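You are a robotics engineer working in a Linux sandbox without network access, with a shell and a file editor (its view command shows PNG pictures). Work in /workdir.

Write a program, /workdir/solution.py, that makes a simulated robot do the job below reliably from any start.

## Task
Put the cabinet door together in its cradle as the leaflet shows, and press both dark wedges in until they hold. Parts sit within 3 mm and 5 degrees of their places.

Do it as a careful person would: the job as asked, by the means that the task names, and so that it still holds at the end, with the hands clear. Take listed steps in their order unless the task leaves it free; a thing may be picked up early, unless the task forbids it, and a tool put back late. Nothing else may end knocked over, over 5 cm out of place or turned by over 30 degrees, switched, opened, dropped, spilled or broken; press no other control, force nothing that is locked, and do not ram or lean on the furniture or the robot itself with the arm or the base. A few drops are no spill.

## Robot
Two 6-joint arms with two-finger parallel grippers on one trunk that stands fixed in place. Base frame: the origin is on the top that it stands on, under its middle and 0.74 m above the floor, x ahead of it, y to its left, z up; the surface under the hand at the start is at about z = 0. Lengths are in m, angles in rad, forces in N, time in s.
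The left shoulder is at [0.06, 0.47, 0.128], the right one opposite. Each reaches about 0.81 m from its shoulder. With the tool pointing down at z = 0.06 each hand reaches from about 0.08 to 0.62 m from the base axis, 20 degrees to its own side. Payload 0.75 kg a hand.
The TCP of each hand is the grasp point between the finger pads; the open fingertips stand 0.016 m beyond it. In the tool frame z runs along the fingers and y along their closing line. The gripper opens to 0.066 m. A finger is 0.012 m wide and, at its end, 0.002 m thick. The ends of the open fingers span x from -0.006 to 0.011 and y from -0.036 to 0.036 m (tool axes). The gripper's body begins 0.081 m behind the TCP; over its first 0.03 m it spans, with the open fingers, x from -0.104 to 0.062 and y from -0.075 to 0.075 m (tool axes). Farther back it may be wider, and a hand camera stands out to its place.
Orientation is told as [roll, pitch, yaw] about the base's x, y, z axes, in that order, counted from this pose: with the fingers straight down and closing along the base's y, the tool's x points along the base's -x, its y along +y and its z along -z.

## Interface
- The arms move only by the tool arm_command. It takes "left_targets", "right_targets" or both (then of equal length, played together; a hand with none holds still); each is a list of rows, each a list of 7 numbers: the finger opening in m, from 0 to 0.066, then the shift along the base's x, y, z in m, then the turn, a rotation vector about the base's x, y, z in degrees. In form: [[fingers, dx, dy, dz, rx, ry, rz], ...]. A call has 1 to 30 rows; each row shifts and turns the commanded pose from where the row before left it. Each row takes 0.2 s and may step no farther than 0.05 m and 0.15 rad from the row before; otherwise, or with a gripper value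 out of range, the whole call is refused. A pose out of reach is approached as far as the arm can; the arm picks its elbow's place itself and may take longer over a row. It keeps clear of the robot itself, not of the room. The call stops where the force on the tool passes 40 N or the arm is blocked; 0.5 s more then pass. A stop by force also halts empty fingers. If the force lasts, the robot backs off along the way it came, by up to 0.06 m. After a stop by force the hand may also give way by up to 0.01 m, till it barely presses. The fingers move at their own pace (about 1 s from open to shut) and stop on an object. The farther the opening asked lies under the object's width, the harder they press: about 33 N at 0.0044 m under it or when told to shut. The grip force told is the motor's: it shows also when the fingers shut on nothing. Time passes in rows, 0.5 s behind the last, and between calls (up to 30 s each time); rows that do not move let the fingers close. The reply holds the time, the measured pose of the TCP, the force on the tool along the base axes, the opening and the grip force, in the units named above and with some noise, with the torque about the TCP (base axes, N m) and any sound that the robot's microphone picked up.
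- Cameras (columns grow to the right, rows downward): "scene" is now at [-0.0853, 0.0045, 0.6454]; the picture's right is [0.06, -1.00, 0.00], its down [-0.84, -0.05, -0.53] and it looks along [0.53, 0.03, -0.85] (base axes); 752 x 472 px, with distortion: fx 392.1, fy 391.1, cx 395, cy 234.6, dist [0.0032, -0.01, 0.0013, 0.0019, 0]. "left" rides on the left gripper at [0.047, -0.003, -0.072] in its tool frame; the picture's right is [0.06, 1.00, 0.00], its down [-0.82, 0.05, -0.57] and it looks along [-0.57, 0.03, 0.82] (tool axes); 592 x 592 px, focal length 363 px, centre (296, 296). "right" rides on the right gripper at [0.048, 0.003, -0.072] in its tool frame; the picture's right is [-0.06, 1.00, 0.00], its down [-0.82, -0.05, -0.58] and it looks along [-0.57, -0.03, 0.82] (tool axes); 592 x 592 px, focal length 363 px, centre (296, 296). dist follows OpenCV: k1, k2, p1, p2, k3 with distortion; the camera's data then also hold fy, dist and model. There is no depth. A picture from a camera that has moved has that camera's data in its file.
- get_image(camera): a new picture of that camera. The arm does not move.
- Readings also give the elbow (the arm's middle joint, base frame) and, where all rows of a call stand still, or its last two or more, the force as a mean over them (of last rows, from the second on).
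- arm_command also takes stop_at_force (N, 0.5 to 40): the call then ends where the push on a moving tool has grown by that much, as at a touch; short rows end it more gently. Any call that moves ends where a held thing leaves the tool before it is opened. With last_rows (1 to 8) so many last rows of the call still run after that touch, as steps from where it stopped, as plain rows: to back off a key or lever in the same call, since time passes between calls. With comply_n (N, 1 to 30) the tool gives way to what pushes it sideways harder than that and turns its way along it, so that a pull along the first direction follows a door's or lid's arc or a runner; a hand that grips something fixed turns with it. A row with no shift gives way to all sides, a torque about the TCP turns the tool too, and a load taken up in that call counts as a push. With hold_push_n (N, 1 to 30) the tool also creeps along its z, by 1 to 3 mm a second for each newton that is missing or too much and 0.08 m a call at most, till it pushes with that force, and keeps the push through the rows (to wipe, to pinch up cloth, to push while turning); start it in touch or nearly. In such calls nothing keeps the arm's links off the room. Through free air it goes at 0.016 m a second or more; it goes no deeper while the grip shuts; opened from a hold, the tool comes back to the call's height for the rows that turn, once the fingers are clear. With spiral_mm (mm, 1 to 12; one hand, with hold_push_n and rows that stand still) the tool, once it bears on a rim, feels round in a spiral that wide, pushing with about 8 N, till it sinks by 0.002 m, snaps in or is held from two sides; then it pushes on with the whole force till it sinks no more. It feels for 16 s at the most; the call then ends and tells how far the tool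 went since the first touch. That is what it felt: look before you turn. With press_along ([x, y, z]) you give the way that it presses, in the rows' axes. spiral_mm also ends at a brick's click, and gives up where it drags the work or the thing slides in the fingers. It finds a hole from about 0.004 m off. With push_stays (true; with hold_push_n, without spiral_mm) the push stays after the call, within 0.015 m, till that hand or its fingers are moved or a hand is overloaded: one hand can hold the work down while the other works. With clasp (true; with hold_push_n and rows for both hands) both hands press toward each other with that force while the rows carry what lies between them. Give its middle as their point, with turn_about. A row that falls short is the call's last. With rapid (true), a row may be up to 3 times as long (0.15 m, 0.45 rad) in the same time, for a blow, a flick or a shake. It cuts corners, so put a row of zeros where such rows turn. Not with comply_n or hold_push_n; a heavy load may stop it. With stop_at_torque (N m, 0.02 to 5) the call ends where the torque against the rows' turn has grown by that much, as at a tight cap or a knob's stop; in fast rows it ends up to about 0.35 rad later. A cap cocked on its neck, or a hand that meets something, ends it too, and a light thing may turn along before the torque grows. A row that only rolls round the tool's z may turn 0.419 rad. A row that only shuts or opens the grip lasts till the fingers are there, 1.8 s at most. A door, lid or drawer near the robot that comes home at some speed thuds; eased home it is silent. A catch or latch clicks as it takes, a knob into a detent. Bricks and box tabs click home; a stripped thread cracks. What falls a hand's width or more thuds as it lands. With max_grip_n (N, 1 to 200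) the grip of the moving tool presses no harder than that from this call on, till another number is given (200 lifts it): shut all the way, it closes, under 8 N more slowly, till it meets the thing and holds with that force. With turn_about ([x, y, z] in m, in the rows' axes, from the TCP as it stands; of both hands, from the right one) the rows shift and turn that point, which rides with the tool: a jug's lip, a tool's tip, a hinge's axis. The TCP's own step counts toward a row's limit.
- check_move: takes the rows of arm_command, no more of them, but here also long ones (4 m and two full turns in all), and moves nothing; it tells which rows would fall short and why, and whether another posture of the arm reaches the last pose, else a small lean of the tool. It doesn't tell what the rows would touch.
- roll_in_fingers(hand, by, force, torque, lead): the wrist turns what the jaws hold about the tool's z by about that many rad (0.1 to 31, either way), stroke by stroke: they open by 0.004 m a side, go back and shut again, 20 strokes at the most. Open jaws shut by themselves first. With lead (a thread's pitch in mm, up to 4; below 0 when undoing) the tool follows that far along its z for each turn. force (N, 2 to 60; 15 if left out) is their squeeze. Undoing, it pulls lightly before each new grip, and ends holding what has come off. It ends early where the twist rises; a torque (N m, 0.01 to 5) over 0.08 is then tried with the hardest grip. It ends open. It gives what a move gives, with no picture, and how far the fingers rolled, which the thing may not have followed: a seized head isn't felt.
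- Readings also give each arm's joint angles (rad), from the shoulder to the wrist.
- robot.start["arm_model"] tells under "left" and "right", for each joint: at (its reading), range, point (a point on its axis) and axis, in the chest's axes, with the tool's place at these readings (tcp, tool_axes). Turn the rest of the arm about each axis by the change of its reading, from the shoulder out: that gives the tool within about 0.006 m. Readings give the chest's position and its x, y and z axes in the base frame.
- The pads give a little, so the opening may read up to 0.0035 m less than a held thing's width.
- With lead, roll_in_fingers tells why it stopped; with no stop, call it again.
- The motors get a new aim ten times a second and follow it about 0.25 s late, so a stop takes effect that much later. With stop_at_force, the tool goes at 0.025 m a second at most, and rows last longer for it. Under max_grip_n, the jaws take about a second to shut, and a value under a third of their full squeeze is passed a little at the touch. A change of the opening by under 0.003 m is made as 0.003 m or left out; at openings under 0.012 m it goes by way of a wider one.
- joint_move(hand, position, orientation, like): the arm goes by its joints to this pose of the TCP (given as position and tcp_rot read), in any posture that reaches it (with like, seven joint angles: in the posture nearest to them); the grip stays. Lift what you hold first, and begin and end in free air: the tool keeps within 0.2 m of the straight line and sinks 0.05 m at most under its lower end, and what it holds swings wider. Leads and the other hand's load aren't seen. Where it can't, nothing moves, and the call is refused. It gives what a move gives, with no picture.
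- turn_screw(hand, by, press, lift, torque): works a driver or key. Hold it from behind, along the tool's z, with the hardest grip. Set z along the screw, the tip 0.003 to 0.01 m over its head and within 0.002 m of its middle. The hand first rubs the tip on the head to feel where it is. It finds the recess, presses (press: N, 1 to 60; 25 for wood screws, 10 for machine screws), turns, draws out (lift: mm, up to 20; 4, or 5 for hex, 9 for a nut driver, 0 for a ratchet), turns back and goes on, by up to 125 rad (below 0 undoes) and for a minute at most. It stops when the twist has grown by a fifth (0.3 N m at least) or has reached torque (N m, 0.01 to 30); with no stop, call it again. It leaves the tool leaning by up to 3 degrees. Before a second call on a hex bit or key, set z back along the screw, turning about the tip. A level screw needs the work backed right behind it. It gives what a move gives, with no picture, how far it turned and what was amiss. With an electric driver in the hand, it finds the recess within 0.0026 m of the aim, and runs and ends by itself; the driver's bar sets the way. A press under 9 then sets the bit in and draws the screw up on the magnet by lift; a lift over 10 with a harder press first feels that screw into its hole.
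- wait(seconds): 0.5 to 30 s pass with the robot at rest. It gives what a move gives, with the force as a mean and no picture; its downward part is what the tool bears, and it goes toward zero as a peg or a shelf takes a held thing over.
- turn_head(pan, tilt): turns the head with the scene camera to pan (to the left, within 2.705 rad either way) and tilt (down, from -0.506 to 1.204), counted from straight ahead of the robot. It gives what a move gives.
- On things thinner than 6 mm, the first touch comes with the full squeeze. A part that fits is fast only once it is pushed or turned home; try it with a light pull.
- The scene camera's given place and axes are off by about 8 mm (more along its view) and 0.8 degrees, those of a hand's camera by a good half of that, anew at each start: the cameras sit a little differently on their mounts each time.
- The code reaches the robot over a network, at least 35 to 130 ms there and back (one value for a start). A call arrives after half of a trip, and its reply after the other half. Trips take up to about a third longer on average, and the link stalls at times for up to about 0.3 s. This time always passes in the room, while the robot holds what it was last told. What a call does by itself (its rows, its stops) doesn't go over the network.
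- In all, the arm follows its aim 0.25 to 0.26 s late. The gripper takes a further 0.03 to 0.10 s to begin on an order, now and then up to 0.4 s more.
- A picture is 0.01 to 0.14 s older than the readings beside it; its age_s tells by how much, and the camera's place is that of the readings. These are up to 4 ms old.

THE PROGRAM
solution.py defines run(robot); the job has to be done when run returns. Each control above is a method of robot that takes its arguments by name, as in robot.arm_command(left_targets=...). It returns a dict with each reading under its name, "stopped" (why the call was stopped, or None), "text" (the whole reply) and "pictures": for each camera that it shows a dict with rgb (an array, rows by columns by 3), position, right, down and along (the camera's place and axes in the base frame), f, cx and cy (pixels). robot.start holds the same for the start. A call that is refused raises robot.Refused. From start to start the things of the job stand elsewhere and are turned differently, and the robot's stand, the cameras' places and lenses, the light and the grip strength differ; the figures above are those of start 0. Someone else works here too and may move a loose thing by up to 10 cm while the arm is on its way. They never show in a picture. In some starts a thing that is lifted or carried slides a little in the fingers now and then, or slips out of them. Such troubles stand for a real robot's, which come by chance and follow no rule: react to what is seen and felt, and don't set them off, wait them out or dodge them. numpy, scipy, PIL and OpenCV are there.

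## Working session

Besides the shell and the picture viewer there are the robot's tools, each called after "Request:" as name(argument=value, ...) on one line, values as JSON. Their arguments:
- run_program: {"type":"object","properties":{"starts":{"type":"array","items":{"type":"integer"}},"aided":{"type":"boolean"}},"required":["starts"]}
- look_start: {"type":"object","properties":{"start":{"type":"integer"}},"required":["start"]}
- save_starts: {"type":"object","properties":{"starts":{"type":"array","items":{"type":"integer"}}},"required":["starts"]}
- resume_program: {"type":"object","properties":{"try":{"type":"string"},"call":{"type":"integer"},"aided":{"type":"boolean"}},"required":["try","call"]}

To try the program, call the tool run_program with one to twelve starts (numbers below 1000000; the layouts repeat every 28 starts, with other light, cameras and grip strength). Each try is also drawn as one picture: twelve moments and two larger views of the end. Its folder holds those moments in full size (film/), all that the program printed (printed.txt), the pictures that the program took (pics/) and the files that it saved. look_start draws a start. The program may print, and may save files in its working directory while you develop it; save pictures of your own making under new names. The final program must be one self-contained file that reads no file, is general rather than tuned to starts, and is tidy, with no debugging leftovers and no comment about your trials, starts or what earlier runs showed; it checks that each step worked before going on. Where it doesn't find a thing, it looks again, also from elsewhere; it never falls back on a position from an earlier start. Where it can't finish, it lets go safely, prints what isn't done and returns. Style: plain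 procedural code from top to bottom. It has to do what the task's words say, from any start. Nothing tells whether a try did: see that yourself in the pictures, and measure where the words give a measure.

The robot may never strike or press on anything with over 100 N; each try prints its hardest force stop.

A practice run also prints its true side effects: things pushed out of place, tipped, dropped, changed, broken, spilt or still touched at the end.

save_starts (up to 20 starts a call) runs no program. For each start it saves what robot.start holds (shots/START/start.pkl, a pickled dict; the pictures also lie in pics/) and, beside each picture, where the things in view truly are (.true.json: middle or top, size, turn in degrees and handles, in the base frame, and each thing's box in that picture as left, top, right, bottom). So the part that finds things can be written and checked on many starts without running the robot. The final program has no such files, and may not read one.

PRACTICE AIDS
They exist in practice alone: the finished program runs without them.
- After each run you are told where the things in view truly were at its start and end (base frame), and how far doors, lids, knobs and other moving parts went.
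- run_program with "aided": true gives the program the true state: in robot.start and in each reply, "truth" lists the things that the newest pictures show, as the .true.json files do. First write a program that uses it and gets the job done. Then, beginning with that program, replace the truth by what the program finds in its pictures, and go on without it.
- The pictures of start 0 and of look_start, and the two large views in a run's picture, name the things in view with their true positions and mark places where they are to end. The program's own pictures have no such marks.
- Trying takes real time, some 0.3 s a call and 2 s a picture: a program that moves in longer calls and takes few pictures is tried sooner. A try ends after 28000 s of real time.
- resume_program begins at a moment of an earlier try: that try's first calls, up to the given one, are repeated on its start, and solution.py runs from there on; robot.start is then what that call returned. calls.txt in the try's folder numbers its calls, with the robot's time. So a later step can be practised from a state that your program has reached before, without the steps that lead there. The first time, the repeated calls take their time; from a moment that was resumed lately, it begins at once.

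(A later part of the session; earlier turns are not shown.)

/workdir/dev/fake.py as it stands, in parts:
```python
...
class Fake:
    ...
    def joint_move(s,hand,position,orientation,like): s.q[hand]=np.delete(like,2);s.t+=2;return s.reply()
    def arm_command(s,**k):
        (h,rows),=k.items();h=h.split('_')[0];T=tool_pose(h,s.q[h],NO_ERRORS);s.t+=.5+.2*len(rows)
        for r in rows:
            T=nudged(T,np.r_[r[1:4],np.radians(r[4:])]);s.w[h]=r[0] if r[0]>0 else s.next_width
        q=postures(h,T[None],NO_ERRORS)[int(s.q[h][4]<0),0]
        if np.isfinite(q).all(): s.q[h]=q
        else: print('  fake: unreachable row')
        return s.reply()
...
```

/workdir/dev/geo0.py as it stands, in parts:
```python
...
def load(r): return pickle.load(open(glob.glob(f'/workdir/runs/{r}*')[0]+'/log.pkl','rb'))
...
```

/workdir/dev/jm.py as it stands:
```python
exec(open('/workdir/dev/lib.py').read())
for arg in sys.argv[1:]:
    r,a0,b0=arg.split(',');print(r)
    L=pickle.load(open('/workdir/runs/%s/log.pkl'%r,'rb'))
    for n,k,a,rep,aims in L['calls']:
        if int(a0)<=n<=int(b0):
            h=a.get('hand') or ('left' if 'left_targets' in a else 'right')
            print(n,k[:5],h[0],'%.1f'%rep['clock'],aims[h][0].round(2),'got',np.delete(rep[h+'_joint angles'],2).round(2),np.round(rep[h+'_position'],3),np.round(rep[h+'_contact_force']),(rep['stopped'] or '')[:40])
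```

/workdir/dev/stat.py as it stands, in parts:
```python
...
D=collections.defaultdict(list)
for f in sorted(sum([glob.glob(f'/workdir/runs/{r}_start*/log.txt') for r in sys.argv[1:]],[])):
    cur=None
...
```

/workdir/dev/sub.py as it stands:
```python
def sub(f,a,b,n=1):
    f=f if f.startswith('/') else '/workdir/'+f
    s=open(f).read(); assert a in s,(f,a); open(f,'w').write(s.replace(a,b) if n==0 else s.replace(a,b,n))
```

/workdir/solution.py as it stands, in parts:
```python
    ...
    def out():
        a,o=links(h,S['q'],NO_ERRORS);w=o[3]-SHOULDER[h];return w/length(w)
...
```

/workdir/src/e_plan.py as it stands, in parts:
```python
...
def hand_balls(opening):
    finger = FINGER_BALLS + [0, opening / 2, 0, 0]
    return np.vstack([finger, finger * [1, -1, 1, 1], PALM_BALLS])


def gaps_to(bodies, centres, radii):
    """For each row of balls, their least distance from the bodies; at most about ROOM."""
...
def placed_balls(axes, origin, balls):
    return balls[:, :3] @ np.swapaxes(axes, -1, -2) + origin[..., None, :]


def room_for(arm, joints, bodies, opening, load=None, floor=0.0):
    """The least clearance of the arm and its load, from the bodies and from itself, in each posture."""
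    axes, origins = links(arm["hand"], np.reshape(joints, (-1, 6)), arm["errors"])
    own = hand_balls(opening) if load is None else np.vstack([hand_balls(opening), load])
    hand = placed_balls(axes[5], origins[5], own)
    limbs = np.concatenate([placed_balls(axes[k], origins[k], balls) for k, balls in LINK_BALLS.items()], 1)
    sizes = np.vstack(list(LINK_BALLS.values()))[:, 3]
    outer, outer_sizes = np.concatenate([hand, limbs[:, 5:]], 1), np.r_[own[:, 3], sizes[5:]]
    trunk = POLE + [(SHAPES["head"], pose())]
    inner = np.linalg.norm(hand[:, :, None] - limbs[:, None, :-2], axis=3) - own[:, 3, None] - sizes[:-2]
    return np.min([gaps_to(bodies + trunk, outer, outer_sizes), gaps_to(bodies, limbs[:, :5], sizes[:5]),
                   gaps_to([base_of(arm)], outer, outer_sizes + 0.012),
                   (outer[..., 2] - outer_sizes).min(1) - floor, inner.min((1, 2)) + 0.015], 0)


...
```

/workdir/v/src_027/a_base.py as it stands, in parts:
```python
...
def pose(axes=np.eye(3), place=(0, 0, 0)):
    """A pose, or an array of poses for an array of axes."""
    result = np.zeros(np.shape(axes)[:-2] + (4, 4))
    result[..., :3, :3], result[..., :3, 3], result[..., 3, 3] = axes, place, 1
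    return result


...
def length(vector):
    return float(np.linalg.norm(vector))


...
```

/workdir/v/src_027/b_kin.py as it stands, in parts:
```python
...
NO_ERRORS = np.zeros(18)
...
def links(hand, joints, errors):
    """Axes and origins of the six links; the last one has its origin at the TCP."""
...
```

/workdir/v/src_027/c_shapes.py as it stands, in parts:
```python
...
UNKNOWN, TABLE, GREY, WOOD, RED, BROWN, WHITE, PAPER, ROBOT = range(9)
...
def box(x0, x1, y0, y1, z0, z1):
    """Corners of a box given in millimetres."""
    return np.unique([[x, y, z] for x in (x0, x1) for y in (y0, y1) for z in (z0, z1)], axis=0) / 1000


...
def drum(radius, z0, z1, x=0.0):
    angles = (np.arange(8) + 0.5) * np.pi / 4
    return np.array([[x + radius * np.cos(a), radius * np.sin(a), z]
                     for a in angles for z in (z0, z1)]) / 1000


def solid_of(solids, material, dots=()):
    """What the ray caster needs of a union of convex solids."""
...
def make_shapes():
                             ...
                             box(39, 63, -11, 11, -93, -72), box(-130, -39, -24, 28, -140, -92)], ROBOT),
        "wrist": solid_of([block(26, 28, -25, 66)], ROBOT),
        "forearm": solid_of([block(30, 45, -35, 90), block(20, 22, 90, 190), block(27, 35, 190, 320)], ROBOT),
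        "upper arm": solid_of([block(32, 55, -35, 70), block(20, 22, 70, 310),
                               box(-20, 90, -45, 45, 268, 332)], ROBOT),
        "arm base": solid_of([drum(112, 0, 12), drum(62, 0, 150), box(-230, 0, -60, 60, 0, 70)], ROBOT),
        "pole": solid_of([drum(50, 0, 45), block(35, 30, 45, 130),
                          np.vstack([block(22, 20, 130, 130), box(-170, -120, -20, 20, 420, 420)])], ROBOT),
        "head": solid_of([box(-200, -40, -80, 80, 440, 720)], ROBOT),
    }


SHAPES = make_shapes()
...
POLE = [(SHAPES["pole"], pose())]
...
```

```bash
cd /workdir; export OMP_NUM_THREADS=1 OPENBLAS_NUM_THREADS=1; cat > dev/t1.py <<'E'
exec(open('/workdir/dev/lib.py').read())
import re
def gaps(h,q,w):
    ax,o=links(h,q[None],NO_ERRORS);own=hand_balls(w)
    hand=placed_balls(ax[5],o[5],own);out=[]
    parts=[(hand,own[:,3])]+[(placed_balls(ax[k],o[k],b),b[:,3]) for k,b in LINK_BALLS.items()]
    for P,r in parts:
        g=[gaps_to(POLE,P[:,i:i+1],r[i:i+1]+.04)[0]+.04 for i in range(len(r))]
        out.append('%d:%.0f@%s'%(np.argmin(g),min(g)*1000,np.round(P[0,np.argmin(g)]*1000)))
    return out,min(gaps_to(POLE,P,r+.04)[0]+.04 for P,r in parts)
for d in sorted(glob.glob('/workdir/runs/02[2-7]_*')):
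    t=open(d+'/log.txt').read()
    ns=[(int(l.split()[0]),l) for l in t.split('\n') if 'would meet' in l]
    try: L=pickle.load(open(d+'/log.pkl','rb'))
    except Exception: continue
    C={c[0]:c for c in L['calls']}
    for n,l in ns:
        c=C[n];h='left' if 'left_targets' in c[2] else 'right'
        print(d[-12:],n,h,re.sub('.*would meet','',l)[:40],gaps(h,c[4][h][0],c[3][h+'_width'])[0])
    ok=[]
    for n,c in C.items():
        if c[1]=='arm_command' and n not in dict(ns) and c[4]:
            h='left' if 'left_targets' in c[2] else 'right'
            if length(c[3][h+'_position'][:2])<.2:
                g=gaps(h,c[4][h][0],c[3][h+'_width'])
                if g[1]<.035: ok.append((g[1],n,h,g[0][0],g[0][3]))
    if ok: print('   OK',d[-12:],min(ok)[1:])
E
python3 dev/t1.py
```

```text
   OK 022_start103 (274, 'right', '45:8@[ 54.  44. 126.]', '0:72@[120.  69. 234.]')
   OK 022_start107 (220, 'left', '46:38@[ 66.  17. 172.]', '0:-11@[-14.  21. 272.]')
   OK /022_start60 (275, 'left', '51:32@[-11.  80. 333.]', '0:72@[ 12. 165. 440.]')
   OK /022_start87 (594, 'left', '39:33@[ 83.  27. 139.]', '0:72@[142.  71. 245.]')
   OK /022_start94 (83, 'left', '32:12@[ 27.  58. 126.]', '1:58@[ 89.  74. 197.]')
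   OK 023_start119 (576, 'left', '32:-8@[ 26.  33. 138.]', '1:59@[ 86.  85. 192.]')
023_start120 111 left  the robot's body; short by 0.009 m and  ['0:-5@[40. 20. 35.]', '0:72@[ 79. 390. 216.]', '0:72@[118. 228. 306.]', '0:72@[183. -40. 188.]']
023_start120 112 left  the robot's body; short by 0.004 m and  ['0:-7@[37. 21. 34.]', '0:72@[ 79. 390. 216.]', '0:72@[117. 228. 306.]', '0:72@[180. -40. 186.]']
023_start120 333 left  the robot's body; short by 0.009 m and  ['1:3@[-1. 50. 41.]', '0:72@[ 51. 447. 245.]', '0:72@[ 14. 358. 409.]', '0:72@[-76. 140. 223.]']
023_start120 335 left  the robot's body; short by 0.009 m and  ['5:-3@[-1. 47. 45.]', '0:72@[ 50. 444. 245.]', '0:72@[ 13. 350. 406.]', '0:72@[-70. 137. 213.]']
023_start120 351 left  the robot's body; short by 0.009 m and  ['29:-9@[ 39.   6. 106.]', '0:72@[ 66. 416. 235.]', '0:72@[ 79. 281. 368.]', '1:69@[ 99.  15. 208.]']
023_start120 352 left  the robot's body; short by 0.004 m and  ['39:-16@[ 35. -17. 130.]', '0:72@[ 65. 415. 235.]', '0:72@[ 78. 280. 367.]', '1:58@[ 96.  18. 197.]']
   OK 023_start120 (113, 'left', '1:-9@[34. 20. 35.]', '0:72@[174. -34. 191.]')
   OK 023_start123 (737, 'left', '45:24@[ 75.  -9. 112.]', '0:72@[141.  50. 206.]')
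   OK 023_start125 (662, 'left', '32:33@[ 70.  63. 138.]', '0:72@[121. 121. 242.]')
   OK 023_start126 (217, 'right', '11:16@[ 59. -42.  67.]', '0:72@[111. -96. 221.]')
   OK 025_start130 (652, 'left', '32:22@[ 46.  66. 126.]', '0:72@[117. 105. 227.]')
   OK 025_start131 (183, 'right', '45:6@[ 53.  43. 113.]', '1:71@[119.  64. 181.]')
   OK 025_start132 (108, 'left', '28:8@[37. 51. 83.]', '1:48@[ 80.  74. 193.]')
   OK 025_start135 (165, 'left', '6:9@[ 5. 61. 49.]', '0:72@[125. 146. 175.]')
025_start137 967 left  the other arm; short by 0.007 m and 0.0 ['0:72@[228. -63. 195.]', '0:72@[ 73. 419. 236.]', '0:72@[106. 291. 372.]', '0:72@[180.   2. 396.]']
025_start137 968 left  the other arm; short by 0.017 m and 0.0 ['0:72@[229. -64. 178.]', '0:72@[ 74. 417. 235.]', '0:72@[108. 285. 367.]', '0:72@[182.  -5. 381.]']
025_start137 969 left  the other arm; short by 0.024 m and 0.0 ['51:47@[110.  14. 134.]', '0:72@[ 77. 407. 229.]', '0:72@[114. 264. 348.]', '0:72@[186. -10. 248.]']
025_start137 1081 right  the other arm; short by 0.011 m and 0.0 ['0:72@[212.  31. 180.]', '0:72@[  77. -416.  234.]', '0:72@[ 120. -285.  364.]', '0:72@[211.  -1. 393.]']
025_start137 1082 right  the other arm; short by 0.022 m and 0.0 ['0:72@[206.  34.  50.]', '0:72@[  79. -409.  230.]', '0:72@[ 122. -269.  350.]', '0:72@[206.   5. 264.]']
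   OK 025_start138 (995, 'right', '39:27@[ 74. -47. 130.]', '0:70@[ 93.  19. 240.]')
   OK 026_start147 (520, 'right', '39:3@[ 28. -49. 127.]', '1:67@[ 96. -85. 186.]')
026_start148 1042 right  the robot's body; short by 0.007 m and  ['51:3@[ -1. -77.  36.]', '0:72@[  56. -426.  239.]', '0:72@[  44. -304.  384.]', '0:30@[ 23. -92. 173.]']
   OK 026_start148 (1040, 'right', '51:-3@[-12. -70.  54.]', '0:23@[ 11. -85. 190.]')
   OK 026_start150 (95, 'right', '45:13@[ 23.  49. 164.]', '0:72@[ 93.  21. 269.]')
   OK 026_start152 (264, 'left', '51:-3@[ -5.  54. 139.]', '0:53@[ 48. 112. 253.]')
   OK 026_start153 (598, 'left', '32:29@[ 72.  56. 133.]', '0:72@[123. 116. 235.]')
027_start154 113 right  the robot's body; short by 0.005 m and  ['16:-0@[47. -7. 38.]', '0:72@[  80. -390.  215.]', '0:72@[ 121. -227.  303.]', '0:72@[189.  44. 194.]']
027_start154 334 left  the robot's body; short by 0.01 m and 0 ['5:5@[55. -4. 43.]', '0:72@[ 68. 411. 232.]', '0:72@[ 88. 271. 358.]', '0:72@[126.   1. 234.]']
027_start154 350 right  the robot's body; short by 0.01 m and 0 ['5:4@[54. -1. 44.]', '0:72@[  68. -411.  232.]', '0:72@[  87. -271.  359.]', '0:72@[125.  -1. 235.]']
027_start154 401 left  the robot's body; short by 0.003 m and  ['20:3@[ 52. -23.  37.]', '0:72@[ 78. 409. 229.]', '0:72@[120. 268. 350.]', '0:72@[189.  35. 174.]']
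   OK 027_start154 (363, 'right', '46:-0@[ 49. -32. 133.]', '1:68@[101. -82. 192.]')
   OK 027_start158 (538, 'left', '32:21@[ 44.  66. 127.]', '0:72@[114. 105. 227.]')
   OK 027_start159 (194, 'left', '39:10@[ 61.  -2. 119.]', '0:72@[125. -36. 226.]')
   OK 027_start160 (119, 'left', '28:9@[42. 51. 82.]', '1:51@[ 85.  74. 192.]')
   OK 027_start162 (539, 'left', '51:14@[-10. -27. 293.]', '0:47@[ 59.  88. 257.]')
027_start163 194 left  the robot's body; short by 0.004 m and  ['8:8@[-6. 61. 48.]', '0:72@[ 65. 437. 243.]', '0:72@[ 80. 330. 399.]', '0:72@[107. 146. 164.]']
   OK 027_start163 (896, 'right', '51:4@[ 67. -29.  85.]', '0:40@[ 71. -72. 217.]')
   OK 027_start164 (174, 'left', '51:9@[ 58.  59. 138.]', '0:72@[141. 132. 222.]')
```

```bash
cd /workdir; export OMP_NUM_THREADS=1 OPENBLAS_NUM_THREADS=1; grep -n '"head"' src/*.py dev/*.py | cut -c1-160; python3 - <<'E'
exec(open('/workdir/dev/sub.py').read())
sub('src/c_shapes.py','''        "head": solid_of([box(-200, -40, -80, 80, 440, 720)], ROBOT),
''','''        "head": solid_of([box(-200, -40, -80, 80, 440, 720)], ROBOT),
        "foot": solid_of([drum(60, 0, 55)], ROBOT),         # the robot won't let a hand come nearer to the pole's foot
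''')
sub('src/e_plan.py','trunk = POLE + [(SHAPES["head"], pose())]','trunk = POLE + [(SHAPES["head"], pose()), (SHAPES["foot"], pose())]')
E
cat src/c_shapes.py; cat src/g_find.py
```

```text
src/c_shapes.py:134:        "head": solid_of([box(-200, -40, -80, 80, 440, 720)], ROBOT),
src/e_plan.py:55:    trunk = POLE + [(SHAPES["head"], pose())]
# ---------------------------------------------------------------- shapes

UNKNOWN, TABLE, GREY, WOOD, RED, BROWN, WHITE, PAPER, ROBOT = range(9)
TABLE_AREA = np.array([[-0.12, -0.57], [0.74, 0.59]])

PITCH = 0.15            # from one mortise to the next
STILE_TOP = 0.057       # of the lower stile
RAIL_BODY, RAIL_END = 0.06, 0.104
RAIL_HEIGHT = STILE_TOP + RAIL_BODY
PANEL_HEIGHT = 0.116
UPPER_HEIGHT = RAIL_HEIGHT + RAIL_BODY + 0.0225
DOOR_TOP = UPPER_HEIGHT + 0.0225
WEDGE_END, WEDGE_HEAD, WEDGE_THICKNESS = 0.024, 0.012, 0.0074
RAILS = ("rail", "end rail", "middle rail")


def on_table(points, margin=0.0):
    return ((points[:, :2] > TABLE_AREA[0] + margin) & (points[:, :2] < TABLE_AREA[1] - margin)).all(1)


def box(x0, x1, y0, y1, z0, z1):
    """Corners of a box given in millimetres."""
    return np.unique([[x, y, z] for x in (x0, x1) for y in (y0, y1) for z in (z0, z1)], axis=0) / 1000


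def block(x, y, z0, z1):
    return box(-x, x, -y, y, z0, z1)


def slotted(x, y, z0, z1, slot, ends, floor=None):
    """A bar along y with slots through it, between pairs of ends, and perhaps a groove."""
    ends = [-y, *ends, y]
    return ([box(-x, -slot, -y, y, z0, z1), box(slot, x, -y, y, z0, z1)]
            + [box(-slot, slot, a, b, *(floor or (z0, z1))) for a, b in zip(ends[::2], ends[1::2])])


def drum(radius, z0, z1, x=0.0):
    angles = (np.arange(8) + 0.5) * np.pi / 4
    return np.array([[x + radius * np.cos(a), radius * np.sin(a), z]
                     for a in angles for z in (z0, z1)]) / 1000


def solid_of(solids, material, dots=()):
    """What the ray caster needs of a union of convex solids."""
    planes = [np.unique(np.round(ConvexHull(solid).equations, 6) + 0.0, axis=0) for solid in solids]
    most = max(map(len, planes))
    corners = np.vstack(solids)
    return {"solids": solids, "material": material, "dots": np.reshape(dots, (-1, 3)) / 1000,
            "planes": np.array([np.vstack([p] + [p[:1]] * (most - len(p))) for p in planes]),
            "low": corners.min(0), "high": corners.max(0),
            "boxes": np.array([[solid.min(0), solid.max(0)] for solid in solids])}


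def within(shape, points, margin=0.0):
    planes = shape["planes"]
    return ((np.einsum("sfk,pk->psf", planes[..., :3], points) + planes[..., 3]).max(2) < margin).any(1)


def shape_of(solids, material, dots=()):
    """A solid with points along its edges, for fitting, and over its skin, for finding."""
    shape = solid_of(solids, material, dots)
    points, ways = [], []
    for solid, planes in zip(solids, shape["planes"]):
        planes = np.unique(planes, axis=0)
        on = np.abs(solid @ planes[:, :3].T + planes[:, 3]) < 3e-6
        for i, j in zip(*np.triu_indices(len(solid), 1)):
            span = length(solid[i] - solid[j])
            if (on[i] & on[j]).sum() >= 2 and span > 0.003:
                count = max(2, round(min(span, np.sqrt(span * 0.03)) / 0.002))
                steps = 0.0008 + (span - 0.0016) * (np.arange(count) + 0.5) / count
                way = (solid[i] - solid[j]) / span
                points.append(solid[j] + steps[:, None] * way)
                ways.append(np.tile(way, (count, 1)))
    points, ways = np.vstack(points), np.vstack(ways)
    across = np.cross(ways, [0.53, 0.31, 0.79])
    across /= np.linalg.norm(across, axis=1)[:, None]
    buried = sum(within(shape, points + 1e-4 * (np.cos(a) * across + np.sin(a) * np.cross(ways, across)))
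                 for a in (np.arange(48) + 0.37) * np.pi / 24)
    true_edge = (np.abs(buried - 24) > 1.5) & (buried < 47)
    ring = np.array([[np.cos(a), np.sin(a), 0] for a in np.arange(10) * np.pi / 5])
    shape["points"] = np.vstack([points[true_edge]] + [dot + 0.0038 * ring for dot in shape["dots"]])
    shape["ways"] = np.vstack([ways[true_edge]] + [np.cross([0, 0, 1], ring)] * len(shape["dots"]))
    rim = 0.004 + 0.1 * np.median(shape["high"] - shape["low"])
    cloud = np.random.default_rng(0).uniform(shape["low"] - rim, shape["high"] + rim, (12000, 3))
    shape["skin"] = cloud[within(shape, cloud) & ~within(shape, cloud, -0.004)][:120]
    shape["halo"] = cloud[within(shape, cloud, rim) & ~within(shape, cloud, 0.003)][:120]
    return shape


def rail_solids(core):
    """A rail whose wood between the two lips spans core; the rest is groove."""
    tenons = [np.vstack([block(3.75, 13.5, 60 * end, 101.2 * end), block(1.85, 11.6, 104 * end, 104 * end)])
              for end in (-1, 1)]
    lips = [box(4 * face, 10 * face, -22.5, 22.5, -60, 60) for face in (-1, 1)]
    return lips + [box(-4, 4, *core, -60, 60)] + tenons


def make_shapes():
    mortises = [middle + side for middle in (-150, 0, 150) for side in (-13.75, 13.75)]
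    cradle = [box(-36, -10, -220, 220, 0, 36), box(10, 36, -220, 220, 0, 36), block(10, 200, 0, 12),
              box(-10, 10, 200, 220, 0, 36), box(-10, 10, -220, -200, 0, 36)]
    rail_rack = slotted(25, 105, 0, 46.4, 4.1, [m + s for m in (-75, 0, 75) for s in (-14, 14)])
    panel_rack = slotted(75, 55, 0, 49, 61, [-40.3, -23.7, 23.7, 40.3])
    panel = [np.vstack([block(3.4, 56.5, -64, 64), block(0.6, 60.5, -68, 68)]),
             np.vstack([block(3.4, 49.2, -56.7, 56.7), block(8, 32.5, -40, 40)])]
    leaflet = np.vstack([block(96, 210, 0, 0), box(60, 66, -210, 210, 265, 265)])
    return {
        "cradle": shape_of(cradle, GREY, [(x, y, 36) for x in (-24, 24) for y in (-190, 0, 190)]),
        "lower stile": shape_of(slotted(10, 200, 12, 57, 4, mortises, (12, 48)), WOOD),
        "rail rack": shape_of([solid[:, [1, 0, 2]] for solid in rail_rack], WOOD),
        "panel rack": shape_of([solid[:, [1, 0, 2]] for solid in panel_rack], WOOD),
        "wedge block": shape_of([block(17, 45, 0, 21)], WOOD),
        "leaflet": shape_of([leaflet], PAPER),
        "racks": shape_of([block(10, 200, 36, 57), box(-85, 125, 275, 325, 0, 46),
                           box(-5, 105, -405, -255, 0, 49), box(-82, -48, -355, -265, 0, 21)], WOOD),
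        "rail": shape_of(rail_solids((-22.5, 22.5)), WOOD),
        "end rail": shape_of(rail_solids((-22.5, 13.5)), WOOD),
        "middle rail": shape_of(rail_solids((-13.5, 13.5)), WOOD),
        "panel": shape_of(panel, RED),
        "upper stile": shape_of(slotted(10, 200, -22.5, 22.5, 4, [-174.3, *mortises[1:5], 174.3],
                                        (-13.5, 22.5)), WOOD),
        "wedge": shape_of([np.vstack([block(3.7, 6, 24, 24), block(3.7, 3, -24, -24)])], BROWN),
        "finger": solid_of([np.vstack([box(2, 8, -0.5, 3, 17, 17), box(-26, 28, 4, 25, -46, -53),
                                       box(-21, 22, 4, 26, -76, -76)])], ROBOT),
        "gripper": solid_of([box(-22, 23, -76, 76, -101, -74), box(-39, 23, -20, 20, -136, -74),
                             box(39, 63, -11, 11, -93, -72), box(-130, -39, -24, 28, -140, -92)], ROBOT),
        "wrist": solid_of([block(26, 28, -25, 66)], ROBOT),
        "forearm": solid_of([block(30, 45, -35, 90), block(20, 22, 90, 190), block(27, 35, 190, 320)], ROBOT),
        "upper arm": solid_of([block(32, 55, -35, 70), block(20, 22, 70, 310),
                               box(-20, 90, -45, 45, 268, 332)], ROBOT),
        "arm base": solid_of([drum(112, 0, 12), drum(62, 0, 150), box(-230, 0, -60, 60, 0, 70)], ROBOT),
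        "pole": solid_of([drum(50, 0, 45), block(35, 30, 45, 130),
                          np.vstack([block(22, 20, 130, 130), box(-170, -120, -20, 20, 420, 420)])], ROBOT),
        "head": solid_of([box(-200, -40, -80, 80, 440, 720)], ROBOT),
        "foot": solid_of([drum(60, 0, 55)], ROBOT),         # the robot won't let a hand come nearer to the pole's foot
    }


SHAPES = make_shapes()

# The jig: where its racks are first looked for beside the cradle, and where they hold the panels and wedges.
CRADLE = {"cradle": (0, 0), "lower stile": (0, 0)}
RACKS = {"rail rack": (0.02, 0.30), "panel rack": (0.05, -0.33), "wedge block": (-0.065, -0.31)}
JIG = {**CRADLE, **RACKS}
STOCK = {"panel 1": ("panel rack", (-0.031, 0, 0.074)), "panel 2": ("panel rack", (0.033, 0, 0.074)),
         "wedge 1": ("wedge block", (0, 0.022, 0.028)), "wedge 2": ("wedge block", (0, -0.022, 0.028))}
POLE = [(SHAPES["pole"], pose())]


def base_of(arm):
    return SHAPES["arm base"], shift(*SHOULDER[arm["hand"]][:2] + arm["errors"][:2])


def hand_bodies(tool, opening):
    finger = shift(y=opening / 2)
    return [(SHAPES["finger"], tool @ finger), (SHAPES["finger"], tool @ np.diag([1, -1, 1, 1]) @ finger),
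            (SHAPES["gripper"], tool)]


def arm_bodies(arm, joints=None):
    """The arm, as it stands now or in the given posture, as shapes with their poses."""
    axes, origins = links(arm["hand"], arm["joints"] if joints is None else joints, arm["errors"])
    limbs = [(SHAPES[name], pose(axes[k], origins[k])) for name, k in (("wrist", 4), ("forearm", 2), ("upper arm", 1))]
    return hand_bodies(pose(axes[5], origins[5]), arm["width"]) + limbs + [base_of(arm)]


# ---------------------------------------------------------------- finding the work

ABOVE_ALL, ABOVE_PARTS = 0.27, 0.12         # how high the hands keep while things are not yet found
LOOSE = {"leaflet": "leaflet", "upper stile": "upper stile", "rail 1": "rail", "rail 2": "rail", "rail 3": "rail"}


def lens_of(view):
    return {key: view[key] for key in ("focus", "centre", "size")}


def begin(robot):
    job = {"robot": robot, "rng": np.random.default_rng(0), "things": {}, "arms": {}, "floor": ABOVE_ALL,
           "snaps": 0, "scene": None, "table": {camera: [] for camera in ("scene", *HANDS)},
           "scene lens": lens_of(view_of(robot.start["pictures"]["scene"]))}
    for hand in HANDS:
        view = view_of(robot.start["pictures"][hand])
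        arm = {"hand": hand, "errors": NO_ERRORS, "doubt": np.diag(ERROR_SPREAD ** 2), "sightings": [],
               "opening": OPEN, "held": None, "lens": lens_of(view), "failed": []}
        read_arm(arm, robot.start)
        arm["mount"] = inverse(tool_of(arm)) @ view["pose"]
        arm["lead"] = sag(arm, arm["joints"])
        arm["aim"] = arm["joints"] + arm["lead"]
        job["arms"][hand] = arm
    return job


def stock_of(rack, frame):
    """The panels or wedges that belong in this rack, with their poses there."""
    return {name: frame @ shift(*offset) for name, (holder, offset) in STOCK.items() if holder == rack}


def jig_things(frame):
    """The cradle at this pose, with its racks and what stands in them."""
    things = {name: {"kind": name, "pose": frame @ shift(*offset), "state": "fixed"} for name, offset in JIG.items()}
    for rack in RACKS:
        for name, place in stock_of(rack, things[rack]["pose"]).items():
            things[name] = {"kind": name.split()[0], "pose": place, "state": "loose"}
    return things


def fit_jig(job, view, frame, count):
    """Fits a view to the first count things of the jig. Gives how well they match, and the camera's pose in the jig."""
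    bodies = bodies_of({"things": jig_things(frame)})
    fixed, stock = bodies[:count], bodies[len(JIG):] * (count == len(JIG))
    found = {"pose": view["pose"]}
    for doubt in (spread_of(0.012, 0.025), spread_of(0.004, 0.008)):
        found = fit_camera(view, fixed, stock, found["pose"], doubt, job["rng"])
    for _ in range(4 if found["support"] > 0.6 else 0):
        doubt = np.linalg.inv(found["weight"] / 20 + np.linalg.inv(spread_of(0.01, 0.02)))
        found = fit_camera(view, fixed, stock, found["pose"], doubt, job["rng"])
    return found["support"] * (found["count"] > 30 * count), inverse(frame) @ found["pose"]


def gone(job, name, view):
    """Whether the bare table shows where this thing should be."""
    thing = job["things"][name]
    points = apply(thing["pose"], SHAPES[thing["kind"]]["skin"])
    points = points[showing(view, points, bodies_of(job, name))]
    return len(points) > 30 and (off_colour(view, colours_at(view, project(view, points)[0]), TABLE) <= 0).mean() > 0.3


def find_jig(job):
    """Takes the arms out of the way and finds the cradle with the scene camera, and the racks if they stand beside it."""
    for arm in job["arms"].values():
        bend = max(0.9 - arm["joints"][2], 0)
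        if arm["joints"][1] > PARKED[1]:
            swing(job, arm, arm["joints"] + [0, -0.3 - 0.55 * bend, bend, 0, -0.45 * bend, 0])
    for arm in job["arms"].values():
        park(job, arm)
    for names, (pan, tilt) in itertools.product((JIG, CRADLE), ((0, 1.0), (0.1, 0.92), (-0.1, 1.08), (0, 0.96))):
        call(job, "turn_head", pan=pan, tilt=tilt)
        view, = pictures(job, "scene")
        fits = [fit_jig(job, view, frame, len(names)) for kind in ("cradle", "racks")
                for frame, _ in likely_poses([view], SHAPES[kind], [], True, 3, job["rng"])]
        support, camera = max(fits, key=lambda fit: fit[0], default=(0, None))
        if support > 0.6:
            break
    else:
        raise RuntimeError("the cradle can't be found")
    told = view["pose"] @ inverse(camera)
    job["jig"] = pose(about(2, np.arctan2(told[1, 0], told[0, 0])), (told[0, 3], told[1, 3], 0))
    view["pose"] = job["jig"] @ camera
    job["scene"] = view["pose"], spread_of(0.001, 0.002)
    things = job["things"] = jig_things(job["jig"])
    for rack in RACKS:
        if rack not in names or gone(job, rack, view):
            for name in (rack, *stock_of(rack, pose())):
                things[name]["state"] = "lost"
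    things.update({name: {"kind": kind, "state": "lost"} for name, kind in LOOSE.items()})
    for thing in things.values():
        thing.update(misses=0, moves=0, tries=0, pushes=0, puts=0, fast=False, tumbled=False)
    return True


def jig_points(job):
    """Points on the tops of the cradle and the racks."""
    tops = []
    for name in fixtures(job):
        points = skin_of(job["things"][name])[:10]
        tops.append(np.c_[points[:, :2], np.full(10, SHAPES[name]["high"][2] + 0.001)])
    return np.vstack(tops)


def survey(job):
    """Calibrates each arm from a number of viewpoints, then finds the loose things in those pictures."""
    views = pictures(job, "scene")
    for arm in job["arms"].values():
        def news(view, joints):
            slope = camera_model(arm, joints)[1]
            unsure = np.linalg.solve(spread_of(0.001, 0.003), slope @ arm["doubt"] @ slope.T)
            return 0.08 * np.linalg.slogdet(np.eye(6) + unsure)[1]

        for attempt in range(14):
            if len(arm["sightings"]) < 6 or attempt < 2:
                views += look_at(job, arm, jig_points(job), (0.36, 0.55), news)
        park(job, arm)
        if len(arm["sightings"]) < 6:
            raise RuntimeError(f"the {arm['hand']} hand's camera doesn't make out the cradle")
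    search(job, [view for view in views if view.get("fitted")])
    return True


def in_slot(thing):
    """Whether the part stands in the slot that it was meant for."""
    if "seat" not in thing:
        return False
    change = difference(inverse(thing["seat"]) @ thing["pose"], pose())
    return (length(change[:2]) < 0.006 and -0.004 < change[2] < FITS[thing["kind"]]["rims"][0] - 0.002
            and length(change[3:]) < 0.25)


def recall(job, name, views):
    """Looks for a lost thing in the slot that it was meant for and where it last stood. Gives True if it is there."""
    thing = job["things"][name]
    shape, others = SHAPES[thing["kind"]], bodies_of(job, name)
    guesses = [thing["pose"]] if "pose" in thing else []
    if "seat" in thing and any(np.allclose(seat, thing["seat"]) for seat in seats_for(job, thing["kind"])):
        guesses = [thing["seat"] @ shift(z=height) for height in (0, *FITS[thing["kind"]]["rims"])] + guesses
    for guess in guesses:
        chosen = clearest([view for view in views if view.get("fitted")], (shape, guess), others, 3)
        found = {"pose": guess, "support": 0}
        for doubt in (spread_of(0.004, 0.03), spread_of(0.001, 0.01)) if chosen else ():
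            found = fit_body(chosen, shape, others, found["pose"], doubt, job["rng"])
        there = {**thing, "pose": found["pose"]}
        sunk = "seat" in thing and astray(there) < 0.01 and height_of(there).mean() < -0.004
        adrift = thing["kind"] == "wedge" and not in_slot(there) and not resting(shape, found["pose"][None], others)[0]
        if found["support"] > 0.6 and not sunk and not adrift:
            thing["pose"] = found["pose"]
            puzzling = thing["kind"] == "wedge" and thing["misses"] > 1 and not thing["fast"]
            thing.update(state="placed" if in_slot(thing) and not puzzling else "loose", tumbled=thing["tumbled"] or puzzling)
            return True
    return False


def search(job, views):
    """Looks round, from more and more places, until all lost things are found."""
    rng = job["rng"]
    spots = np.c_[rng.uniform(TABLE_AREA[0] + 0.1, TABLE_AREA[1] - 0.08, (60, 2)), np.full(60, 0.01)]
    for attempt in range(14):
        hint = None
        for name, thing in sorted(job["things"].items(), key=lambda item: item[0] != "leaflet"):
            if thing["state"] != "lost" or recall(job, name, views):
                continue
            kind = LOOSE.get(name, thing["kind"])
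            shape, card = SHAPES[kind], kind == "leaflet"
            found = find(views, shape, bodies_of(job), rng, card or name in RACKS)
            support, score = (found["support"], found["score"]) if found else (0, 0)
            if support < (0.3 if card else 0.55) or support + score < (0.7 if card else 1.38):
                hint = found and apply(found["pose"], shape["skin"][:40])
                break
            thing.update(kind=kind, pose=found["pose"], state="loose", misses=0)
            thing["tumbled"] |= found["pose"][2, 2] < 0.9
            for part, place in stock_of(name, found["pose"]).items():
                if job["things"][part]["state"] == "lost":
                    job["things"][part]["pose"] = place
        else:
            job["floor"] = 0.0
            return
        job["floor"] = ABOVE_ALL if card else ABOVE_PARTS
        if hint is None or attempt % 3 == 2:
            seen = sum(showing(view, spots, bodies_of(job)) for view in views) + rng.random(len(spots))
            hint = spots[seen.argmin()] + rng.normal(size=(30, 3)) * [0.05, 0.05, 0]
        arm = job["arms"]["left" if hint[:, 1].mean() + rng.normal() * 0.1 > 0 else "right"]
        views = views + look_at(job, arm, hint, (0.22, 0.45), new_angle(views, hint.mean(0)))
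        park(job, arm)
    raise RuntimeError(f"the {thing['kind']} can't be found")


def new_angle(views, point):
    """A liking for viewpoints from which the point has not been seen yet."""
    ways = np.array([unit(view["pose"][:3, 3] - point) for view in views])
    return lambda view, joints: min(np.linalg.norm(ways - unit(view["pose"][:3, 3] - point), axis=1).min(), 0.8)


def lose(job, name):
    job["things"][name]["state"] = "lost"
    raise RuntimeError(f"the {job['things'][name]['kind']} is not where it was")


def check_loose(job):
    """Sees with the scene camera whether the things still are where they were. If not, finds them and gives True."""
    for arm in job["arms"].values():
        park(job, arm)
    view, = pictures(job, "scene")
    for name, thing in job["things"].items():
        if thing["state"] in ("loose", "placed") and thing["kind"] != "wedge" and gone(job, name, view):
            thing["state"] = "lost"
    lost = [thing for thing in job["things"].values() if thing["state"] == "lost"]
    if lost:
        search(job, [view] + look_round(job, lost[0]))
    return bool(lost)


def look_round(job, thing):
    """A picture from each hand of the place round a lost thing."""
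    job["floor"] = ABOVE_ALL if thing["kind"] == "leaflet" else ABOVE_PARTS
    around = thing["pose"][:3, 3] * [1, 1, 0] + job["rng"].normal(size=(40, 3)) * [0.08, 0.08, 0]
    if thing["kind"] == "wedge":
        around[::2] = skin_of(thing)[::2]
    views = []
    for arm in job["arms"].values():
        views += look_at(job, arm, around, (0.25, 0.45), lambda view, joints: 0)
        park(job, arm)
    return views
```

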